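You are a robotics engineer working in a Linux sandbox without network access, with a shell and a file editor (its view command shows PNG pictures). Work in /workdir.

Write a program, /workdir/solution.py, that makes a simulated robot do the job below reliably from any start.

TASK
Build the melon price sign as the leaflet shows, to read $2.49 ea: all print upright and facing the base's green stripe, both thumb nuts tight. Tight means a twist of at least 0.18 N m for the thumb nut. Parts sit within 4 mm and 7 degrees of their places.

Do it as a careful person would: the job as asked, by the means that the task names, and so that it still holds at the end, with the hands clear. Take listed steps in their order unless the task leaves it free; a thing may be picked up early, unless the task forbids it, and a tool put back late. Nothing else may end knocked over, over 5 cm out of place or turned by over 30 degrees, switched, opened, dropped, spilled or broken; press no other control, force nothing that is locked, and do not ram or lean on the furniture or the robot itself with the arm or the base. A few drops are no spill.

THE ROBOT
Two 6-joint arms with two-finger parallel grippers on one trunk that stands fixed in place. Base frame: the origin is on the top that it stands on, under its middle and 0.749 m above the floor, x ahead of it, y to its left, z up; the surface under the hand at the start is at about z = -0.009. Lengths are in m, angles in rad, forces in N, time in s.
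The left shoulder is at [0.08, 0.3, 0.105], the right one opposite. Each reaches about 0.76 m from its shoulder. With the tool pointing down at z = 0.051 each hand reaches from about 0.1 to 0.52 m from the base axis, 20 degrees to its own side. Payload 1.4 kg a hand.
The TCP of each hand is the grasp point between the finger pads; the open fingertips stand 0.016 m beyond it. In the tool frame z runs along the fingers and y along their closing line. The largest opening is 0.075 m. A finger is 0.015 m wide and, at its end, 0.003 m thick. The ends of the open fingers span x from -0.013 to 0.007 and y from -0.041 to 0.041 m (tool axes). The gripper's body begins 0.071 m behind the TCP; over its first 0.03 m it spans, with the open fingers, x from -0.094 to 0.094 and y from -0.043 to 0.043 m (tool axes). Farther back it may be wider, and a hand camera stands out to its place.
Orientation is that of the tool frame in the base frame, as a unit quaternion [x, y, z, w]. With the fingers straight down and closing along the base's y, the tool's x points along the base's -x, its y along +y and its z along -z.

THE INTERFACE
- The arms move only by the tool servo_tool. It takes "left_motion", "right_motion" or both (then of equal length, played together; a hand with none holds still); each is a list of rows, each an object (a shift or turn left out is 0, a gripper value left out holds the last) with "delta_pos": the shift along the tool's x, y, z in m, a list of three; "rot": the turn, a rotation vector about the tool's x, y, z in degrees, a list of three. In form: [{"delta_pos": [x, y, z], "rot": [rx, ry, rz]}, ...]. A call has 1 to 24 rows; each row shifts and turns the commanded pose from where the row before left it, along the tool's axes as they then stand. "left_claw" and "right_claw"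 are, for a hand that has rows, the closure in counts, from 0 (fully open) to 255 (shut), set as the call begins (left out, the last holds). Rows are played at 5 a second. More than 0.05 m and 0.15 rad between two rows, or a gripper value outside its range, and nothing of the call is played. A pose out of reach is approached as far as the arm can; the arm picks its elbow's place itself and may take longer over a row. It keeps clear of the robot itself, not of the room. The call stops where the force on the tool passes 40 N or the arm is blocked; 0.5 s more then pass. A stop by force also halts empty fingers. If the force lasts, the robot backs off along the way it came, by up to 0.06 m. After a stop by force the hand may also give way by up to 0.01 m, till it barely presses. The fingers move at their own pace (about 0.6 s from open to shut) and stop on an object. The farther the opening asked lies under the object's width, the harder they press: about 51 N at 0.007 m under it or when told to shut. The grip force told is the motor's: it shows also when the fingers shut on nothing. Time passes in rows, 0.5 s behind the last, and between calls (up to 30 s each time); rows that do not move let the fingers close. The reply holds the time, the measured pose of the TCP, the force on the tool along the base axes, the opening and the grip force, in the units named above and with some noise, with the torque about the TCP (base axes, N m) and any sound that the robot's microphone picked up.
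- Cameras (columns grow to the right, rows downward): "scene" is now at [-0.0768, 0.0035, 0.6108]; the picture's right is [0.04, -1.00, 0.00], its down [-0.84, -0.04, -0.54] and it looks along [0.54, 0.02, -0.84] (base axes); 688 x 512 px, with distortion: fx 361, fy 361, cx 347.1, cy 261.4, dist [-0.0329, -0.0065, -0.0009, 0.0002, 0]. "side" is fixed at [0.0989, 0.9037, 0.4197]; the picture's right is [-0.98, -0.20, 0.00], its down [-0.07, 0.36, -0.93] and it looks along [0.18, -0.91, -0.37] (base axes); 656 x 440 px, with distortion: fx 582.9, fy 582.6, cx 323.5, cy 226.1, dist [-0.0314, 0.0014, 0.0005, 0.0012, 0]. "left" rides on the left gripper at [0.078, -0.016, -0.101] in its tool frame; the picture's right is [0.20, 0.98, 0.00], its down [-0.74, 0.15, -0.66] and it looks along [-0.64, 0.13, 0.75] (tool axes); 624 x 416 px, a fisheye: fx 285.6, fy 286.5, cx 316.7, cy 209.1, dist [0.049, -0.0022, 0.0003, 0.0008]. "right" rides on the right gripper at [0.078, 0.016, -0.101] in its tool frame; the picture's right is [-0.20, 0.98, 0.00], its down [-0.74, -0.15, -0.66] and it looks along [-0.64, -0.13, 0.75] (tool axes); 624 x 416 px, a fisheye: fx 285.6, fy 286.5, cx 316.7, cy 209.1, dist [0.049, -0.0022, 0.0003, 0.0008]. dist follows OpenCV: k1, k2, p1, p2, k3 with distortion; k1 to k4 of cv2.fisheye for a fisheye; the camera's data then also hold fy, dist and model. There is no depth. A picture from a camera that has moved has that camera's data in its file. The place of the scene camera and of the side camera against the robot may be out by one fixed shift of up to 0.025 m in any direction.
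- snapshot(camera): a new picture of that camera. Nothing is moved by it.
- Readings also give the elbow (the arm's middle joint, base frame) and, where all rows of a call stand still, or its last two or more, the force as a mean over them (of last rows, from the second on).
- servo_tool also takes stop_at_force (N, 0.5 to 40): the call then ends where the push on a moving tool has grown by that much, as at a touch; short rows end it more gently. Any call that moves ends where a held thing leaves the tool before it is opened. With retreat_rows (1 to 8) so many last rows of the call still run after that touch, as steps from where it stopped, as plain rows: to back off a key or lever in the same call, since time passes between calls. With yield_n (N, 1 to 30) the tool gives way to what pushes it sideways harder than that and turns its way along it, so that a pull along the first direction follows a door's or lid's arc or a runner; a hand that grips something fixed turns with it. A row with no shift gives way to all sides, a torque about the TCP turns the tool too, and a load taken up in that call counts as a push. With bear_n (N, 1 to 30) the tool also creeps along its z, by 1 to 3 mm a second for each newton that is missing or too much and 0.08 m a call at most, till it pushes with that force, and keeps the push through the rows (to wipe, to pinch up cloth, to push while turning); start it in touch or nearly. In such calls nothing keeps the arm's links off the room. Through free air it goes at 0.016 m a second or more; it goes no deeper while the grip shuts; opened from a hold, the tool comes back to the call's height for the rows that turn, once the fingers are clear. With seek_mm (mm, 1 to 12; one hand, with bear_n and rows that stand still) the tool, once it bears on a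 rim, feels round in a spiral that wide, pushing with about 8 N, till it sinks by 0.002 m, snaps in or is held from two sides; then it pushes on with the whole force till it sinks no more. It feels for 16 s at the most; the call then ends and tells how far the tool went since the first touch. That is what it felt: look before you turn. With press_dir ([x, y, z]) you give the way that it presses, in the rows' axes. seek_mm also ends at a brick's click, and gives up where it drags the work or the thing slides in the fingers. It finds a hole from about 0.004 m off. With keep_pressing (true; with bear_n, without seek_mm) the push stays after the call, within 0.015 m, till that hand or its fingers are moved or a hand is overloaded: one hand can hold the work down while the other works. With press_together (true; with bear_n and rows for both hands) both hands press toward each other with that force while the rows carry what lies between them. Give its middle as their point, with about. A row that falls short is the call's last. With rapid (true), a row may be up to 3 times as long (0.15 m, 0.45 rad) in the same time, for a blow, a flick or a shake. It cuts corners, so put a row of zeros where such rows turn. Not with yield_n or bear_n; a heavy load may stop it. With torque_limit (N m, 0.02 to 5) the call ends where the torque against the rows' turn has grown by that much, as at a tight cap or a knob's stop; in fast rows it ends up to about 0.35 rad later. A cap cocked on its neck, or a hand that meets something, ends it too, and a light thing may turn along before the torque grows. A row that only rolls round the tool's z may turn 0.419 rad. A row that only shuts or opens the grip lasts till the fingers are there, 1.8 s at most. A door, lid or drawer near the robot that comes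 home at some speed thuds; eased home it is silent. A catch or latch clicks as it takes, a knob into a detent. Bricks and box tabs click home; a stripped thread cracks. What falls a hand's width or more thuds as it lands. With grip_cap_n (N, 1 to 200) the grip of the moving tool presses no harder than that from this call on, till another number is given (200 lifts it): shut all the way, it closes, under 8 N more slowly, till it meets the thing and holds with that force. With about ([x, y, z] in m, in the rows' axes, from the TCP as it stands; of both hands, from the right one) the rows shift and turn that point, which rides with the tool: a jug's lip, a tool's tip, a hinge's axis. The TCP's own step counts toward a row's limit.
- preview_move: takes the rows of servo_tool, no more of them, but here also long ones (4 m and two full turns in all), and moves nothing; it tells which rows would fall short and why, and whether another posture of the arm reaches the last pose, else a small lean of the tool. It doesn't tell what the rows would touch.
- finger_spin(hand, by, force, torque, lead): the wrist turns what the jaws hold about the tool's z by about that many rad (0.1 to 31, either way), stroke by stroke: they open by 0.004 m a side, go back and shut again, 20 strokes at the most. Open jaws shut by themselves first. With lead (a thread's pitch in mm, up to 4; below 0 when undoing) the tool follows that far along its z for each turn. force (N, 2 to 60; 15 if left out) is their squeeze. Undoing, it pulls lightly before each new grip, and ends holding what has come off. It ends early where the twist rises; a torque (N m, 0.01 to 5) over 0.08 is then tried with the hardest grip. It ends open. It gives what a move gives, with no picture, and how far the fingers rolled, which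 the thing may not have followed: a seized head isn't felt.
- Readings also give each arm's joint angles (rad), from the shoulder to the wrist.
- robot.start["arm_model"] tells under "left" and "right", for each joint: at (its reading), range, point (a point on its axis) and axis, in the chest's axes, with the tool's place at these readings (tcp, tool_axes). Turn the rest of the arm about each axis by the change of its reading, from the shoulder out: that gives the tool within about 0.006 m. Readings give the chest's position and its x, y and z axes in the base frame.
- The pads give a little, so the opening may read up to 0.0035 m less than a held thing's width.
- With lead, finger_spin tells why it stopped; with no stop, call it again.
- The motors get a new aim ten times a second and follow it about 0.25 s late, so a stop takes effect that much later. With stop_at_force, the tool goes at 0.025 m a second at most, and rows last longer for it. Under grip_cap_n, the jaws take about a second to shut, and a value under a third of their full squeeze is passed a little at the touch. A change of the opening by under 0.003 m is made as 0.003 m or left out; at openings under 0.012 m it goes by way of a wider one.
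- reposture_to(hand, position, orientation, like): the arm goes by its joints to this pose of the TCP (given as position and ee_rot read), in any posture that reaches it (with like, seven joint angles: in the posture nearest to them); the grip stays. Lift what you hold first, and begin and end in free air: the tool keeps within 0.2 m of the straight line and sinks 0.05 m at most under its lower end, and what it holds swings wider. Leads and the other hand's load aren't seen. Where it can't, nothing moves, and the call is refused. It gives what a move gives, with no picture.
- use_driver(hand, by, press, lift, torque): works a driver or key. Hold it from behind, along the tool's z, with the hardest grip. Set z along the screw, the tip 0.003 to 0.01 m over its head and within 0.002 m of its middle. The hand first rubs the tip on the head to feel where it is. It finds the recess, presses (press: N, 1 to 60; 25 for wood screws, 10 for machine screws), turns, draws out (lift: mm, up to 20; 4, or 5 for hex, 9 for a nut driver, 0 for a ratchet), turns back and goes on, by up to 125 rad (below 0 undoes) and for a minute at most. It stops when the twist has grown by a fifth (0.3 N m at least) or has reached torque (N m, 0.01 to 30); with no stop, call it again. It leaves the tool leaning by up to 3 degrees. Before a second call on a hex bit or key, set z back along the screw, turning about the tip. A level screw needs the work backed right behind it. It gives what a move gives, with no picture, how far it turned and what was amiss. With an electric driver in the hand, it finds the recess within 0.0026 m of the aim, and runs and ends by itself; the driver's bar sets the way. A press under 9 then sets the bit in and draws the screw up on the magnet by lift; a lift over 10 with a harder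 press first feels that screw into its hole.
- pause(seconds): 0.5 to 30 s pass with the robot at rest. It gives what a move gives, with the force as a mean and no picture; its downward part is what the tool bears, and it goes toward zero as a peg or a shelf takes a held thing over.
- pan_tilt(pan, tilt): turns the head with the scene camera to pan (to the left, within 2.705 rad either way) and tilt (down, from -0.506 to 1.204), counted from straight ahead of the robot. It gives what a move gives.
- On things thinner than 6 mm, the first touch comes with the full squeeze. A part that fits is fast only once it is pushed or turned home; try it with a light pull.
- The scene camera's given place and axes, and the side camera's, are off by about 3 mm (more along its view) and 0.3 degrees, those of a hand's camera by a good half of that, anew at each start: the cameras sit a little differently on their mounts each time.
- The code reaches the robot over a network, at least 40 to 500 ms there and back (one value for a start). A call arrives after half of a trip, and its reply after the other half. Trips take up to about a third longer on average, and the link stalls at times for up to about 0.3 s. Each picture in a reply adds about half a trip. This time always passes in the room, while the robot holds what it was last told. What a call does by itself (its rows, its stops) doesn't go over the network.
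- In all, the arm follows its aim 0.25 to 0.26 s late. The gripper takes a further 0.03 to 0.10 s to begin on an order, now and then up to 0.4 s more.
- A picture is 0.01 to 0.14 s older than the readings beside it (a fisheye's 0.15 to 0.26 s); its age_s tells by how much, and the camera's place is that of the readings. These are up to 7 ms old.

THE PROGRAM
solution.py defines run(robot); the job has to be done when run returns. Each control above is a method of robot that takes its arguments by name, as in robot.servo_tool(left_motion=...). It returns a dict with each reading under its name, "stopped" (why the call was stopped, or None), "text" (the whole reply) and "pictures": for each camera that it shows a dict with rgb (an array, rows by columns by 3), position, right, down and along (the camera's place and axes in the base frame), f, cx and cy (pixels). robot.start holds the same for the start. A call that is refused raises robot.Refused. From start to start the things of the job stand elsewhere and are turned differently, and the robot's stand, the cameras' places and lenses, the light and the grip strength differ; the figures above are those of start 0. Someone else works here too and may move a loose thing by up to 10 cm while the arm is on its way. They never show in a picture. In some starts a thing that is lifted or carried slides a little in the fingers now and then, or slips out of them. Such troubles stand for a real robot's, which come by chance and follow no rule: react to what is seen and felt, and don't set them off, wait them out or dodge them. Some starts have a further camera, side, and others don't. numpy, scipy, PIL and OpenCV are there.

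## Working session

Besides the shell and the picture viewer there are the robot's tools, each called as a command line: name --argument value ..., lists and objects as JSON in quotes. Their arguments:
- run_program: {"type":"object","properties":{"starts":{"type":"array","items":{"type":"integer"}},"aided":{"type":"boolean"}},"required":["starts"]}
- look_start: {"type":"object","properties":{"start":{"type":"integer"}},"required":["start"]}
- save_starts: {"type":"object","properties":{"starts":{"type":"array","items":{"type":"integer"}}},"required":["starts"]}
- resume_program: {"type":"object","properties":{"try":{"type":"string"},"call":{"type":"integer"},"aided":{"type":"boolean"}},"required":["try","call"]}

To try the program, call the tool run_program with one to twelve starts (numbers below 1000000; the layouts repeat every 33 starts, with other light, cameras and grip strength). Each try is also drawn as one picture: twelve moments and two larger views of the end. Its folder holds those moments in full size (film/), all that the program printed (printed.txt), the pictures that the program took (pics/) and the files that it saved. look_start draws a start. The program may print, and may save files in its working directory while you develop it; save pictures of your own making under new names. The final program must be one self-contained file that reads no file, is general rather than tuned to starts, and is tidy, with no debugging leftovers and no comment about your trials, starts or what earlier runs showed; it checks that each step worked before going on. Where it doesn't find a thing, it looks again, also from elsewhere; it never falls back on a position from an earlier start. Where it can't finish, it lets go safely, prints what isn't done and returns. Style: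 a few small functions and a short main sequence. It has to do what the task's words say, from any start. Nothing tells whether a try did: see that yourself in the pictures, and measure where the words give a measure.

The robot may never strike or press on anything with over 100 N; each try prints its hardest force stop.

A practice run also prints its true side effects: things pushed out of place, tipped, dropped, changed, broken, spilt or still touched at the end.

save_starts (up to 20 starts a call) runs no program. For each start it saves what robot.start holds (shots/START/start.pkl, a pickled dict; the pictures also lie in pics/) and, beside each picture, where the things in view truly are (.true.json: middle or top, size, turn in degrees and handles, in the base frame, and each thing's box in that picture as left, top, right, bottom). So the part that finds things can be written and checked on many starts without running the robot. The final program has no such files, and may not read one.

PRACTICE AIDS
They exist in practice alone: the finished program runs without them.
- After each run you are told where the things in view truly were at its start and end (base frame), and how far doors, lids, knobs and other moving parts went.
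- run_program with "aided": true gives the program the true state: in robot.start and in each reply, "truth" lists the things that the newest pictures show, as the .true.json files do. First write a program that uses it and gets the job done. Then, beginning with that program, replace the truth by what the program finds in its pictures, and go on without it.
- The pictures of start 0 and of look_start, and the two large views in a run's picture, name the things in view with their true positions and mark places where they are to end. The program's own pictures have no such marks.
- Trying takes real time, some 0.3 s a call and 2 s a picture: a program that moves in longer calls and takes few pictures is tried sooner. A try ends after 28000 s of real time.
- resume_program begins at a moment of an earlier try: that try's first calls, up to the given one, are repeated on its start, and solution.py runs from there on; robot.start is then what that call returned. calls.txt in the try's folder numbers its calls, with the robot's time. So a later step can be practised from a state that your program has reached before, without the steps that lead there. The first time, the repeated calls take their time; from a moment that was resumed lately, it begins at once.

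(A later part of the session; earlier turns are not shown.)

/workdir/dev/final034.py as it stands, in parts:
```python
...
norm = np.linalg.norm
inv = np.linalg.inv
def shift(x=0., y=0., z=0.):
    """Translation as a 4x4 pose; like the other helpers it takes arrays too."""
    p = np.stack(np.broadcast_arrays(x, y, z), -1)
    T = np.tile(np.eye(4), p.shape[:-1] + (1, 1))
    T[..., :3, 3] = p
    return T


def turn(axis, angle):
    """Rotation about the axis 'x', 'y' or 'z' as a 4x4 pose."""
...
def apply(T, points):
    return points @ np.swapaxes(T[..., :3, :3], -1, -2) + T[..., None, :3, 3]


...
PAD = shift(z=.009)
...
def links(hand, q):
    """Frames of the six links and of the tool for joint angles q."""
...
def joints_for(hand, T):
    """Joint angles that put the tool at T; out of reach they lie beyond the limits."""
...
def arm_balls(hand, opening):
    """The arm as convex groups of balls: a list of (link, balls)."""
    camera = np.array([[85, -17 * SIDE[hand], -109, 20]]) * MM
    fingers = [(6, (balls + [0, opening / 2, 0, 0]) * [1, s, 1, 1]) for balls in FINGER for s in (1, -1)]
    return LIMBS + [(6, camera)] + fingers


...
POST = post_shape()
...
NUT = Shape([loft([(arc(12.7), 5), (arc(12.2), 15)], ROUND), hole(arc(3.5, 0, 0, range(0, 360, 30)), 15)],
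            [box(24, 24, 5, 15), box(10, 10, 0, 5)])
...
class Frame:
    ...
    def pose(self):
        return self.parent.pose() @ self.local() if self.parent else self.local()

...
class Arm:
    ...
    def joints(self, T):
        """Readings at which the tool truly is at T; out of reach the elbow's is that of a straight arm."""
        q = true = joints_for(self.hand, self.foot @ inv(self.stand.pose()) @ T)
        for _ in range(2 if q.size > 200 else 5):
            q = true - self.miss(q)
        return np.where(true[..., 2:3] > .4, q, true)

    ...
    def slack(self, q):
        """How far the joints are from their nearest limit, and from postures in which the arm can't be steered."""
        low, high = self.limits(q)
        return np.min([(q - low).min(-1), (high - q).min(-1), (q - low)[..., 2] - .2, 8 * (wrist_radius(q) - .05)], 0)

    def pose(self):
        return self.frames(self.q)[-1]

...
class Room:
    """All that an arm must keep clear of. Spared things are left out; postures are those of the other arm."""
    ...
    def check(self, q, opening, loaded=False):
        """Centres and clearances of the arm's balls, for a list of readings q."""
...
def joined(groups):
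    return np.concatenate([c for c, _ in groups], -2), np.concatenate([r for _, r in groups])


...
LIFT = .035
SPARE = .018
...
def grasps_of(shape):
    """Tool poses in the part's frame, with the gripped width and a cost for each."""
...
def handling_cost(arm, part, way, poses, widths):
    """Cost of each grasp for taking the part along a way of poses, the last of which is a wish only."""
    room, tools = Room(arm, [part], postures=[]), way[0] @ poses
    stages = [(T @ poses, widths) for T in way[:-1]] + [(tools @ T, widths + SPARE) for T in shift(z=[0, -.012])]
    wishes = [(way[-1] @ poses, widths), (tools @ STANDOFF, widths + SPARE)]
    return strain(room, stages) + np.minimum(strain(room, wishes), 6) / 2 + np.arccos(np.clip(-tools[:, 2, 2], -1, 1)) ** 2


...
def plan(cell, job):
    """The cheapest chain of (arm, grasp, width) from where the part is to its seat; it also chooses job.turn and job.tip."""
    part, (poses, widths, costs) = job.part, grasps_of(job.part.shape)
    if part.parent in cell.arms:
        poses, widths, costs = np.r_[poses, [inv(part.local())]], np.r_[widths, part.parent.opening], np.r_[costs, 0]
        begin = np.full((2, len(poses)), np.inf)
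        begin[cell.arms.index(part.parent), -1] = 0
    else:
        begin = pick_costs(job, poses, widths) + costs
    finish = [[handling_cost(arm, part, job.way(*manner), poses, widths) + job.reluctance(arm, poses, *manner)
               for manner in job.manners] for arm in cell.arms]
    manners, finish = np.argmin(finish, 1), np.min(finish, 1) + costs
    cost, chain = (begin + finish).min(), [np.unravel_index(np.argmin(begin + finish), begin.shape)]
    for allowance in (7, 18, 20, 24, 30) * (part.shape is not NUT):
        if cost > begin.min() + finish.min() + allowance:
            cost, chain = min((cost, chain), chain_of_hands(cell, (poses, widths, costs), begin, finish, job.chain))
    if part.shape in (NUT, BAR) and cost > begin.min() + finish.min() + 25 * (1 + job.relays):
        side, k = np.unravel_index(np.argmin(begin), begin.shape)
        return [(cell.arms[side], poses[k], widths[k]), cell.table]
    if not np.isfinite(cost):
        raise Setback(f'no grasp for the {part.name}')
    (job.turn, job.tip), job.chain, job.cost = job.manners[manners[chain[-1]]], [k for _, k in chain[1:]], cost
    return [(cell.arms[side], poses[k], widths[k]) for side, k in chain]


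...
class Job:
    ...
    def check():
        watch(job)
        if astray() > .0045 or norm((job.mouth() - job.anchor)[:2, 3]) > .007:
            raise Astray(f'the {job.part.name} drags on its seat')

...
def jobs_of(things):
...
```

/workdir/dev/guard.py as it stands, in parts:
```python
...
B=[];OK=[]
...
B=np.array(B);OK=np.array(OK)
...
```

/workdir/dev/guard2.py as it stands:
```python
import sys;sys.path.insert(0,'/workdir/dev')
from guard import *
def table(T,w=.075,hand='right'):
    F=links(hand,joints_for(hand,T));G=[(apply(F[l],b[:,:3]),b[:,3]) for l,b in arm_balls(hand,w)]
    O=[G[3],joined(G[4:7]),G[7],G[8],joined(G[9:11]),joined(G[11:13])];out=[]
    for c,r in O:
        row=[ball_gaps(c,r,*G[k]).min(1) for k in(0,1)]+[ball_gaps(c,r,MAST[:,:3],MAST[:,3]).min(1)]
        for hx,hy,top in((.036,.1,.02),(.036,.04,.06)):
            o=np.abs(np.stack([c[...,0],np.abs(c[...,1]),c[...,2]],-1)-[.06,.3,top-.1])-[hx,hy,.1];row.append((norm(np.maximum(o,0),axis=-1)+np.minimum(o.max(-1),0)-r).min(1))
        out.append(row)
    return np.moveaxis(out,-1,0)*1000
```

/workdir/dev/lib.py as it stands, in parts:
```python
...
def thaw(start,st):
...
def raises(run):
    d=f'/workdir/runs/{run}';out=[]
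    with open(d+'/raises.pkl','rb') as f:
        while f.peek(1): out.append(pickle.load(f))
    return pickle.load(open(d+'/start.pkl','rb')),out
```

```bash
cd /workdir/dev; cat > g3.py <<'E'
from guard2 import *
A=table(OK);Bt=table(B)
names=['wrist','body','camarm','cam','tips','linkage'];cols=['l0','l1','mast','plate','block']
for i,n in enumerate(names):
    print(n,*[f"{c}:{np.sort(A[:,i,j])[[0,2,10]].round(0)}" for j,c in enumerate(cols)])
print(len(A),len(Bt))
# boundary poses not explained by fingers near the plate
for t in Bt:
    if min(t[4:,3].min(),t[4:,4].min())>28: 
        i,j=np.unravel_index(t.argmin(),t.shape);print(names[i],cols[j],round(t.min()),end='; ')
E
python g3.py
```

```text
wrist l0:[-1. 15. 24.] l1:[27. 37. 44.] mast:[-28. -24. -11.] plate:[ 83.  86. 101.] block:[65. 66. 86.]
body l0:[-14. -11.  -5.] l1:[12. 19. 28.] mast:[-27. -17. -11.] plate:[33. 34. 46.] block:[19. 22. 31.]
camarm l0:[-21. -17.  -6.] l1:[-9. -1.  7.] mast:[-19.  -9.  13.] plate:[41. 49. 60.] block:[16. 23. 39.]
cam l0:[-16.  -7.  -5.] l1:[-11.  -8.  -5.] mast:[-24. -20. -12.] plate:[28. 32. 40.] block:[-1.  9. 20.]
tips l0:[-12.  -3.   5.] l1:[36. 37. 50.] mast:[-15.  -7.  -1.] plate:[-4.  1.  7.] block:[-4.  4. 18.]
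linkage l0:[-13.  -9.  -4.] l1:[12. 14. 20.] mast:[-21. -20. -15.] plate:[ 4.  6. 15.] block:[-3.  4. 13.]
1531 268
camarm l1 -10; linkage mast -20; cam l0 -4; linkage l0 -3; cam l1 -2; linkage l0 3; cam l0 -4; cam l0 -5; cam l0 0; cam l0 -5; cam l0 -2; cam l1 -2; linkage mast -4; cam l1 1; linkage l0 15; camarm l0 -21; linkage mast -18; cam l0 -5; linkage mast -16; cam l1 -6; linkage mast -11; linkage l0 -1; tips mast -4; cam l0 -4; linkage l0 19; linkage l0 20; cam l0 -2; linkage l0 -2; cam l0 -5; linkage l0 -2; linkage l0 1; linkage l0 -1; cam l0 -1; linkage mast -8; cam l1 -3; linkage l0 10; linkage mast -20; linkage l0 3; linkage l0 1; cam l0 0; linkage mast -18; linkage l0 2; linkage mast -15; linkage l0 -2; cam mast -20; linkage l0 -6; cam l0 -4; linkage mast -8; body l0 10; cam l0 0; linkage l0 0; cam l0 -3; tips plate 33; linkage l0 -2; linkage l0 -3; tips mast 8; linkage l0 1; cam mast -13; cam l1 -6; linkage l0 3; linkage l0 -4; linkage mast -21; cam l0 -2; linkage mast -12; linkage l0 2; cam l0 -2; wrist mast -23; linkage mast -9; body l0 17; body mast -19; linkage l0 20; linkage l0 3; cam l1 -6; linkage mast -6; linkage l0 0; cam l0 -1; cam l0 3; linkage mast -6; linkage l0 24; cam l1 -9; cam l0 -5; linkage l0 -2; cam l1 -6; camarm l0 -9; camarm l0 6; body mast -15; cam l0 -3; linkage mast -14; linkage l0 -2; cam l0 0; cam mast -16; cam l0 1; cam l1 3; cam l1 -6; cam l0 -6; linkage l0 6; body mast -14; tips mast -2; cam l1 -4; linkage l0 32; linkage l0 2; cam l1 -4; cam l0 -4; body mast -28; linkage l0 -1; linkage l0 0; linkage plate 32; linkage l0 4; linkage l0 0; cam l0 -3; linkage l0 -2; cam mast -12; camarm l0 -9; cam l0 -15; linkage l0 -2; cam l1 1; body mast -16; linkage mast -11; linkage mast -10; camarm l0 -9; body l0 2; cam l0 -5; camarm mast -19; linkage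 l0 3; wrist mast -28; linkage l0 -2; cam mast -12; linkage l0 -7; body mast -18; linkage l0 1; linkage mast -14; cam l0 -1; cam l1 -4; linkage mast -5; linkage l0 3; wrist mast -8; cam l0 -2; camarm l0 -16; cam l1 -4; tips mast -11; cam l1 1; linkage l0 3; linkage mast -5; cam l0 -1; tips plate 38; linkage mast -10; linkage mast -18; linkage l0 4; linkage l0 3; linkage l0 2; linkage l0 -4; body mast -11; tips mast -4; wrist mast -21; linkage l0 4; linkage l0 5; linkage l0 -2; camarm l0 -7; cam l0 -9; wrist mast 24; linkage l0 -5; cam l0 -6; linkage l0 4; body mast -15; linkage mast -8; linkage l0 0; body mast -11; cam l0 24; wrist mast -22; linkage mast -18; linkage plate 31; wrist mast -28; linkage l0 -2; cam l0 -5; 
```

```bash
cd /workdir/dev; cat > g4.py <<'E'
from guard2 import *
def fg(T,hx,hy,top,w=.075,hand='right'):
    F=links(hand,joints_for(hand,T));c,r=joined([(apply(F[l],b[:,:3]),b[:,3]) for l,b in arm_balls(hand,w)][4:])
    o=np.abs(np.stack([c[...,0],np.abs(c[...,1]),c[...,2]],-1)-[.06,.3,top-.1])-[hx,hy,.1];return (norm(np.maximum(o,0),axis=-1)-r).min(1)*1000
A=table(OK);Bt=table(B);pl=(Bt[:,:,:3].min((1,2))>10)
print(pl.sum())
for hx,hy,top in((.04,.1,.002),(.04,.1,.02),(.04,.1,.03),(.04,.1,.04),(.04,.1,.05),(.04,.1,.06)):
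    b=fg(B[pl],hx,hy,top);a=fg(OK,hx,hy,top)
    print(top,np.percentile(b,[0,5,25,50,75,90,95,100]).round(0),'ok',np.sort(a)[[0,5,20,50]].round(0))
E
python g4.py; cd ..; for r in 035_start185 035_start172; do grep -n "RAISE\|PLAN nut\|meet the" runs/$r/log.txt | cut -c1-190 | head -24; done
```

```text
54
0.002 [ 2. 13. 26. 34. 43. 52. 53. 58.] ok [-2.  7. 13. 22.]
0.02 [-2.  2. 13. 22. 27. 34. 37. 40.] ok [-3.  2.  8. 14.]
0.03 [-4.  0.  6. 14. 20. 25. 27. 30.] ok [-6. -1.  5. 11.]
0.04 [-6. -3.  3.  8. 14. 17. 19. 22.] ok [-8. -3.  2.  6.]
0.05 [-8. -4. -1.  4.  8. 12. 13. 15.] ok [-8. -4. -1.  4.]
0.06 [-8. -7. -3. -1.  4.  8.  9. 12.] ok [-9. -7. -4. -1.]
654:1250 PLAN nut 1 call 1114 [('left', [0.0, 0.013], -25)] 4.71
655:1250 PLAN nut 1 call 1114 [('right', [0.0, 0.013], -20)] 4.99
656:1250 PLAN nut 1 call 1114 [('right', [0.0, 0.013], -20)] 5.31
663:1288 PLAN nut 1 call 1134 [('right', [0.0, 0.009], -21)] 2.86
779:1630 PLAN nut 2 call 1346 [('right', [0.0, 0.013], -20)] 3.83
783:1644 right hand out of reach, approached as far as the arm can: row 2 (row 2: the arm would meet the robot's body; short by 0.006 m and 0.017 rad)
784:1646 right hand out of reach, approached as far as the arm can: row 1 (row 1: the arm would meet the robot's body; short by 0.014 m and 0.035 rad)
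785:1647 right hand out of reach, approached as far as the arm can: row 1 (row 1: the arm would meet the robot's body; short by 0.009 m and 0.017 rad)
786:1648 right hand out of reach, approached as far as the arm can: row 1 (row 1: the arm would meet the robot's body; short by 0.009 m and 0.017 rad)
788:1649 right hand out of reach, approached as far as the arm can: row 1 (row 1: the arm would meet the robot's body; short by 0.011 m and 0.017 rad)
789:1651 right hand out of reach, approached as far as the arm can: row 1 (row 1: the arm would meet the robot's body; short by 0.01 m and 0.017 rad)
790:1651 right hand out of reach, approached as far as the arm can: row 1 (row 1: the arm would meet the robot's body; short by 0.011 m and 0.017 rad)
791:1652 right hand out of reach, approached as far as the arm can: row 1 (row 1: the arm would meet the robot's body; short by 0.011 m and 0.017 rad)
793:1658 RAISE the nut 2 is not between the fingers build/persist/fit/fetch/pick/take_hold/close_on
801:1737 PLAN nut 2 call 1422 [('right', [0.0, 0.013], -20)] 4.16
805:1777 right hand out of reach, approached as far as the arm can: row 1 (row 1: the arm would meet the robot's body; short by 0.007 m and 0.017 rad)
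806:1778 right hand out of reach, approached as far as the arm can: row 1 (row 1: the arm would meet the robot's body; short by 0.01 m and 0.017 rad)
807:1779 right hand out of reach, approached as far as the arm can: row 1 (row 1: the arm would meet the robot's body; short by 0.011 m and 0.017 rad)
808:1780 right hand out of reach, approached as far as the arm can: row 1 (row 1: the arm would meet the robot's body; short by 0.011 m and 0.017 rad)
810:1782 right hand out of reach, approached as far as the arm can: row 1 (row 1: the arm would meet the robot's body; short by 0.01 m and 0.017 rad)
811:1783 right hand out of reach, approached as far as the arm can: row 1 (row 1: the arm would meet the robot's body; short by 0.01 m and 0.017 rad)
812:1784 right hand out of reach, approached as far as the arm can: row 1 (row 1: the arm would meet the robot's body; short by 0.01 m and 0.017 rad)
813:1784 right hand out of reach, approached as far as the arm can: row 1 (row 1: the arm would meet the robot's body; short by 0.01 m and 0.017 rad)
815:1790 RAISE the nut 2 is not between the fingers build/persist/fit/fetch/pick/take_hold/close_on
13: 201 RAISE the base is not where it was run/run/build/persist/fit/find_front/read_face
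707:1632 PLAN nut 1 call 1288 [('left', [0.0, 0.013], -25)] 4.55
708:1632 PLAN nut 1 call 1288 [('left', [0.0, 0.013], -25)] 4.59
709:1632 PLAN nut 1 call 1288 [('left', [0.0, 0.013], -25)] 4.60
717:1675 PLAN nut 1 call 1310 [('left', [0.0, 0.009], -25)] 2.53
830:2052 PLAN nut 2 call 1521 [('left', [0.0, 0.013], -20)] 4.61
831:2060 left hand out of reach, approached as far as the arm can: row 23 (row 23: the arm would meet the robot's body; short by 0.016 m and 0.017 rad)
832:2066 left hand out of reach, approached as far as the arm can: row 1 (row 1: the arm would meet the robot's body; short by 0.026 m and 0.052 rad)
835:2074 left hand out of reach, approached as far as the arm can: row 4 (row 4: the arm would meet the robot's body; short by 0.005 m and 0.052 rad)
836:2076 left hand out of reach, approached as far as the arm can: row 2 (row 2: the arm would meet the robot's body; short by 0.003 m and 0.052 rad)
837:2077 left hand out of reach, approached as far as the arm can: row 2 (row 2: the arm would meet the robot's body; short by 0.003 m and 0.052 rad)
839:2080 left hand out of reach, approached as far as the arm can: row 1 (row 1: the arm would meet the robot's body; short by 0.007 m and 0.035 rad)
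840:2082 left hand out of reach, approached as far as the arm can: row 4 (row 4: the arm would meet the robot's body; short by 0.003 m and 0.052 rad)
841:2086 RAISE the left arm is held back fetch/pick/take_hold/approach/settle/steer/drive
844:2095 PLAN nut 2 call 1545 [('left', [0.0, 0.013], -20)] 4.92
849:2125 left hand out of reach, approached as far as the arm can: row 2 (row 2: the arm would meet the robot's body; short by 0.011 m and 0.035 rad)
850:2127 left hand out of reach, approached as far as the arm can: row 1 (row 1: the arm would meet the robot's body; short by 0.008 m and 0.017 rad)
851:2128 left hand out of reach, approached as far as the arm can: row 1 (row 1: the arm would meet the robot's body; short by 0.01 m and 0.017 rad)
852:2128 left hand out of reach, approached as far as the arm can: row 1 (row 1: the arm would meet the robot's body; short by 0.01 m and 0.035 rad)
855:2136 PLAN nut 2 call 1574 [('left', [0.0, 0.015], -23)] 2.57
```

```bash
cd /workdir; rm -rf /tmp/src036; cp -r src /tmp/src036; ./ed <<'E'
@@ f sub
LEANS = PAD @ turn('x', np.array([0, .2, -.2, .4, -.4, .6, -.6])) @ inv(PAD)
==
LEANS = [PAD @ turn('x', angle) @ shift(z=-min(.01 * abs(angle), .004)) @ inv(PAD)
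         for angle in sorted(np.arange(-6, 7) / 10, key=abs)]
@@ f span
def pick_costs(job, poses, widths):
==
def plan(cell, job):
==
def crowding(arm, tools, opening):
    """Cost of tool poses that bring the fingers so near an arm's foot plate that the robot may refuse them."""
    fingers = np.vstack([balls for _, balls in arm_balls(arm.hand, opening)[-4:]])
    centres = apply(links(arm.hand, arm.joints(tools))[-1], fingers[:, :3])
    outside = np.maximum(np.abs(np.abs(centres) - [.06, .3, 0]) - [.04, .1, .05], 0)
    return (np.maximum(.016 - (norm(outside, axis=-1) - fingers[:, 3]).min(1), 0) / .002) ** 2


def pick_costs(job, poses, widths):
    """Cost of each grasp for each arm to pick the part up; for an awkward place it chooses a job.lean of the hand."""
    part, arms, best = job.part, job.part.cell.arms, (np.inf, LEANS[0], np.full((2, len(poses)), np.inf))
    way_up = shift(z=np.array([.003, .022 if part.shape is POST else .015, LIFT])) @ part.pose()
    for lean in LEANS[:1 if isinstance(part.parent, Thing) else None]:
        if 10 * abs(lean[1, 2]) < best[0]:
            costs = np.array([handling_cost(arm, part, way_up, poses @ lean, widths)
                              + crowding(arm, part.pose() @ poses @ lean, widths.min() + SPARE) for arm in arms])
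            for arm, failed in job.picks[1:]:
                costs[arms.index(arm)] += 3 * (norm(poses @ lean - failed, axis=(1, 2)) < .4)
            best = min(best, (np.sort(costs, None)[3] + 10 * abs(lean[1, 2]), lean, costs), key=first)
    job.lean = best[1]
    return best[2]


@@ h sub
    job.picks.append((arm, grasp))
==
    job.picks.append((arm, grasp @ job.lean))
E
cd dev; cat > nut184.py <<'E'
from lib import *
def show(cell,name):
    job=[j for j in jobs_of(cell.things) if j.part.name==name][0];t=time.time()
    try: c=plan(cell,job)
    except Setback as e: print(e);return
    arm,G,w=c[0];T=job.part.pose()@G@job.lean
    poses,widths,costs=grasps_of(NUT);pc=pick_costs(job,poses,widths);k=np.argmin(norm(poses-G,axis=(1,2)))
    print(job.part.pose()[:2,3]*1000,arm.hand,'lean',job.lean[1,2].round(2),'tilt',round(np.degrees(np.arccos(-T[2,2]))),'cost',pc[cell.arms.index(arm),k].round(1),'crowd',crowding(arm,T[None],w+SPARE).round(1),'n',np.isfinite(pc).sum(1),'relay',c[-1] is cell.table,round(time.time()-t,1),np.degrees(arm.joints(T)).round())
for run,key in (('035_start184','no grasp'),('035_start185','not between'),('035_start172','held back')):
    start,R=raises(run)
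    a,st,n=[r for r in R if key in r[0][0]][0]
    show(thaw(start,st),'nut 2')
E
python nut184.py
```

```text
no grasp for the nut 2
[ 137.03 -200.34] right lean 0.0 tilt 11 cost 0.5 crowd [0.] n [ 75 127] relay False 2.7 [ 47. -30. 150.  55.  -7. -43.]
[ 114.58 -173.02] left lean 0.0 tilt 29 cost 0.3 crowd [0.] n [167 179] relay False 3.4 [-77.  39.  78.  50. -30. -58.]
```

```bash
cd /workdir/dev; cat > nut184b.py <<'E'
from lib import *
start,R=raises('035_start184')
a,st,n=[r for r in R if 'no grasp' in r[0][0]][0]
cell=thaw(start,st);nut=cell.things['nut 2']
poses,widths,costs=grasps_of(NUT);print(nut.pose())
way_up = shift(z=np.array([.003, .015, LIFT])) @ nut.pose()
for arm in cell.arms:
    room=Room(arm,[nut],postures=[])
    for li,lean in enumerate(LEANS):
        tools=nut.pose()@poses@lean
        q=arm.joints(tools);sl=arm.slack(q);ok=sl>.025
        c,g=room.check(q[ok],widths[0]+SPARE);gm=g.min(1);k=np.argsort(-gm)[:2];h=handling_cost(arm,nut,way_up,poses@lean,widths);cr=crowding(arm,tools,widths[0]+SPARE)
        print(arm.hand,li,ok.sum(),np.sort(h)[:4],np.sort(h+cr)[:4],[(round(float(gm[i]*1000),1),int(g[i].argmin()),c[i,g[i].argmin()].round(3).tolist(),round(np.degrees(np.arccos(-tools[ok][i][2,2])))) for i in k])
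E
python nut184b.py
```

```text
[[ 1.    0.    0.    0.15]
 [-0.    1.    0.    0.31]
 [-0.   -0.    1.   -0.01]
 [ 0.    0.    0.    1.  ]]
left 0 627 [inf inf inf inf] [inf inf inf inf] [(-2.0, 31, [0.134, 0.296, 0.151], 40), (-3.1, 83, [0.132, 0.197, 0.005], 40)]
left 1 626 [inf inf inf inf] [inf inf inf inf] [(-6.4, 83, [0.207, 0.398, 0.05], 16), (-7.8, 83, [0.207, 0.398, 0.048], 16)]
left 2 629 [5.9 6.  inf inf] [5.9 6.  inf inf] [(1.8, 80, [0.127, 0.26, 0.06], 35), (1.4, 33, [0.171, 0.314, -0.004], 35)]
left 3 624 [inf inf inf inf] [inf inf inf inf] [(-3.7, 83, [0.213, 0.392, 0.055], 15), (-4.4, 18, [0.144, 0.32, 0.103], 12)]
left 4 622 [inf inf inf inf] [inf inf inf inf] [(-6.9, 80, [0.118, 0.262, 0.059], 41), (-8.1, 70, [0.179, 0.199, 0.0], 41)]
left 5 604 [inf inf inf inf] [inf inf inf inf] [(-2.1, 81, [0.196, 0.359, 0.054], 20), (-2.8, 67, [0.131, 0.326, 0.081], 20)]
left 6 602 [inf inf inf inf] [inf inf inf inf] [(-1.4, 80, [0.126, 0.264, 0.066], 39), (-2.5, 70, [0.186, 0.201, 0.006], 39)]
left 7 600 [inf inf inf inf] [inf inf inf inf] [(0.3, 45, [0.17, 0.31, -0.005], 25), (-0.1, 16, [0.205, 0.353, 0.091], 23)]
left 8 596 [4.95 5.72  inf  inf] [4.95 5.72  inf  inf] [(0.7, 32, [0.158, 0.329, -0.005], 23), (-0.1, 32, [0.169, 0.315, -0.005], 30)]
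left 9 617 [inf inf inf inf] [inf inf inf inf] [(-1.8, 16, [0.213, 0.349, 0.087], 30), (-1.8, 16, [0.213, 0.349, 0.085], 30)]
left 10 607 [inf inf inf inf] [inf inf inf inf] [(-1.6, 32, [0.168, 0.314, -0.007], 34), (-1.6, 32, [0.159, 0.327, -0.007], 30)]
left 11 616 [inf inf inf inf] [inf inf inf inf] [(-3.1, 66, [0.111, 0.348, 0.059], 36), (-3.3, 69, [0.107, 0.359, 0.079], 35)]
left 12 631 [inf inf inf inf] [inf inf inf inf] [(-1.6, 33, [0.165, 0.301, -0.009], 39), (-1.8, 35, [0.166, 0.296, -0.006], 42)]
right 0 108 [inf inf inf inf] [inf inf inf inf] [(-17.9, 70, [0.121, 0.287, 0.114], 52), (-18.2, 70, [0.121, 0.287, 0.112], 52)]
right 1 104 [inf inf inf inf] [inf inf inf inf] [(-15.1, 11, [0.234, 0.268, 0.186], 53), (-16.4, 11, [0.234, 0.268, 0.184], 53)]
right 2 110 [inf inf inf inf] [inf inf inf inf] [(-20.0, 31, [0.1, 0.2, -0.081], 90), (-20.0, 31, [0.195, 0.171, -0.011], 60)]
right 3 102 [inf inf inf inf] [inf inf inf inf] [(-9.1, 70, [0.13, 0.295, 0.119], 53), (-9.4, 70, [0.13, 0.295, 0.117], 53)]
right 4 108 [inf inf inf inf] [inf inf inf inf] [(-20.0, 31, [0.132, 0.172, -0.048], 75), (-20.0, 31, [0.13, 0.18, -0.065], 83)]
right 5 116 [inf inf inf inf] [inf inf inf inf] [(-6.2, 69, [0.134, 0.305, 0.101], 43), (-6.3, 69, [0.134, 0.305, 0.103], 43)]
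right 6 116 [inf inf inf inf] [inf inf inf inf] [(-18.6, 70, [0.111, 0.269, 0.105], 54), (-18.6, 70, [0.111, 0.269, 0.107], 54)]
right 7 146 [5.63  inf  inf  inf] [5.63  inf  inf  inf] [(0.3, 45, [0.17, 0.31, -0.005], 49), (-0.1, 45, [0.169, 0.308, -0.005], 45)]
right 8 146 [inf inf inf inf] [inf inf inf inf] [(-16.4, 31, [0.254, 0.204, 0.021], 49), (-18.4, 70, [0.101, 0.261, 0.098], 45)]
right 9 172 [4.44  inf  inf  inf] [4.44  inf  inf  inf] [(-1.2, 45, [0.168, 0.304, -0.006], 52), (-1.5, 45, [0.167, 0.303, -0.007], 48)]
right 10 170 [inf inf inf inf] [inf inf inf inf] [(-17.4, 70, [0.096, 0.258, 0.094], 48), (-17.9, 70, [0.096, 0.258, 0.096], 48)]
right 11 206 [inf inf inf inf] [inf inf inf inf] [(-1.6, 45, [0.168, 0.306, -0.008], 54), (-1.6, 45, [0.161, 0.296, -0.009], 42)]
right 12 210 [inf inf inf inf] [inf inf inf inf] [(-16.2, 70, [0.09, 0.255, 0.09], 51), (-17.9, 31, [0.236, 0.19, 0.019], 51)]
```

```bash
cd /workdir; ./ed <<'E'
@@ f sub
            best = min(best, (np.sort(costs, None)[3] + 10 * abs(lean[1, 2]), lean, costs), key=first)
==
            score = np.minimum(np.sort(costs, None)[:4], 100).mean() + 10 * abs(lean[1, 2])
            best = min(best, (score, lean, costs), key=first)
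E
cd dev; python nut184.py; cat dry.py; cat dryall.sh
```

```text
[148.65 309.81] left lean -0.1 tilt 35 cost 5.9 crowd [0.] n [2 0] relay True 8.1 [-41.   7. 144.  62.  16. -34.]
[ 137.03 -200.34] right lean 0.0 tilt 11 cost 0.5 crowd [0.] n [ 75 127] relay False 2.9 [ 47. -30. 150.  55.  -7. -43.]
[ 114.58 -173.02] left lean 0.0 tilt 29 cost 0.3 crowd [0.] n [167 179] relay False 3.6 [-77.  39.  78.  50. -30. -58.]
"""Kinematic dry run: ideal arm, no pictures."""
exec(open("/workdir/dev/lib.py").read())
import traceback
os.chdir('/tmp');exec(open('/workdir/dev/hooks.py').read())
class Sim:
    class Refused(Exception): pass
    def __init__(s,n):
        s.start=load(n);s.start['truth']=truth(n);c=Cell(Fake(n));s.T={a.hand:a.aim for a in c.arms};s.w={h:.075 for h in SIDE};s.t=0;s.calls=0;s.q={a.hand:a.q for a in c.arms}
    def reply(s):
        r=dict(stopped=None,time=s.t,text='');s.calls+=1
        for h in SIDE:
            c=joints_for(h,s.T[h]);q=s.q[h]=np.clip(s.q[h],c-FRICTION*.8,c+FRICTION*.8);k=SIDE[h]
            r.update({h+'_joint angles':[-k*q[0],q[1],0,q[2],q[3],k*q[4]+PI/2,k*q[5]],h+'_position':links(h,q)[-1][:3,3],h+'_grip_width':s.w[h],h+'_wrist_torque':[0.,0,0],h+'_contact_force':[0,0,0]})
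        return r
    def pause(s,seconds): s.t+=seconds;return s.reply()
    def servo_tool(s,**k):
        for h in SIDE:
            for r in k.get(h+'_motion',[]):
                assert norm(r['delta_pos'])<=.05 and np.radians(norm(r.get('rot',0)))<=.15,r
                s.T[h]=s.T[h]@twist(np.r_[r['delta_pos'],np.radians(r.get('rot',[0,0,0]))]);s.t+=.2
            if h+'_claw' in k: s.w[h]=.075*(1-k[h+'_claw']/255) or s.width
        s.t+=.7;return s.reply()
class Blind(View):
    def __init__(s,arm): s.arm,s.cell=arm,arm.cell;s.expected=collections.defaultdict(lambda:50);s.found=s.expected;arm.cell.robot.t+=.8
    def share(s,t): return 1
    def lacks(s,t,k=0): return False
    def colours(s,t,p): return np.zeros(p.shape),np.ones(p.shape[:-1],bool)
def find_front(cell,thing): read_face(cell,thing);thing.unread=()
look=lambda arm,*a,**k:Blind(arm)
_th=close_on
def close_on(arm,part,width): arm.cell.robot.width=width;return _th(arm,part,width)
_sw=swing
def swing(arm,nut,*a,**k): _sw(arm,nut,*a,**k);nut.rest=shift(STUD*MM,0,.154);arm.torque=.5
def find_in_hand(p): pass
def tally(p,t): return [9,9],[9,9]
def push_home(arm,job): steer(arm,job.tool(shift(z=-job.depth)));return True
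align_cameras=None
def note(*a):
    if a[0]=='STROKES': print('%s%d/%d'%(a[1][0],a[2],a[3]),end=' ')
    if a[0]=='PLAN' and (cell.things[a[1]].parent not in cell.arms or len(a[4])>1): print(a[1].replace('tile ','').replace(' ','')[:5]+':'+'>'.join(h[0]+str(t) for h,_,t in a[4]),end=' ',flush=True)
for n in eval(sys.argv[1]):
    t=time.time();cell=Cell(Sim(n));cell.read(cell.robot.start);cell.belief.mean+=cell.belief.root()@np.random.default_rng(n+int(os.environ.get('SEED',0))).normal(size=len(cell.belief.mean));from_truth(cell);[a.drive([PARK]) for a in cell.arms];print(n,end=' ')
    for job in jobs_of(cell.things):
        try:
            if job.part.name in('tile $','origin strip'): x=cell.things['base'] if job.part.shape is TILE else job.part;print('view %.1f'%max([v[0] for a in cell.arms for v in (setattr(x,"unread",(-1,1)) or face_views(a,x))]),end=' ')
            try: fit(cell,job)
            except Setback as e: print('(%s)'%str(e)[:12],end=' ');park_both(cell);fit(cell,job)
        except Setback as e:
            tb=e.__traceback__
            while tb.tb_next: tb=tb.tb_next
            L=tb.tb_frame.f_locals;info=''
            if 'begin' in L: info=[[sorted(set(np.degrees(np.arctan2(L['poses'][np.isfinite(c),2,0],-L['poses'][np.isfinite(c),2,2])).round().astype(int).tolist())) for c in L[k]] for k in('begin','finish')];info=[[x[:1]+x[-1:] for x in y] for y in info]
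            if 'path' in L:
                a=L['arm'];g=Room(a).check(np.array([a.q,L['q']]),a.opening,True)[1];info=a.q,L['q'],g.min(1)*1000,g.argmin(1),g.shape[1]
            print('\n   !!',job.part.name,e,info,[f.name for f in traceback.extract_tb(e.__traceback__)[1:]]);b=cell.things['base'];job.part.attach(b,inv(b.pose())@job.seat(),doubt(1,1))
            for a in cell.arms: a.drive([PARK])
    print('sim %d s, cpu %d s'%(cell.robot.t,time.time()-t))
(python3 dry.py "$1[::2]" > /tmp/dry0.txt 2>&1) & python3 dry.py "$1[1::2]" > /tmp/dry1.txt 2>&1; wait
cat /tmp/dry0.txt /tmp/dry1.txt | grep -o "^[0-9][0-9]* \|!!.*\|.*Error.*" | sed "s/array//g; s/\['fetch', 'plan', 'plan'\]//" | tr '\n' ' ' | sed 's/!!/\n!!/g'
```

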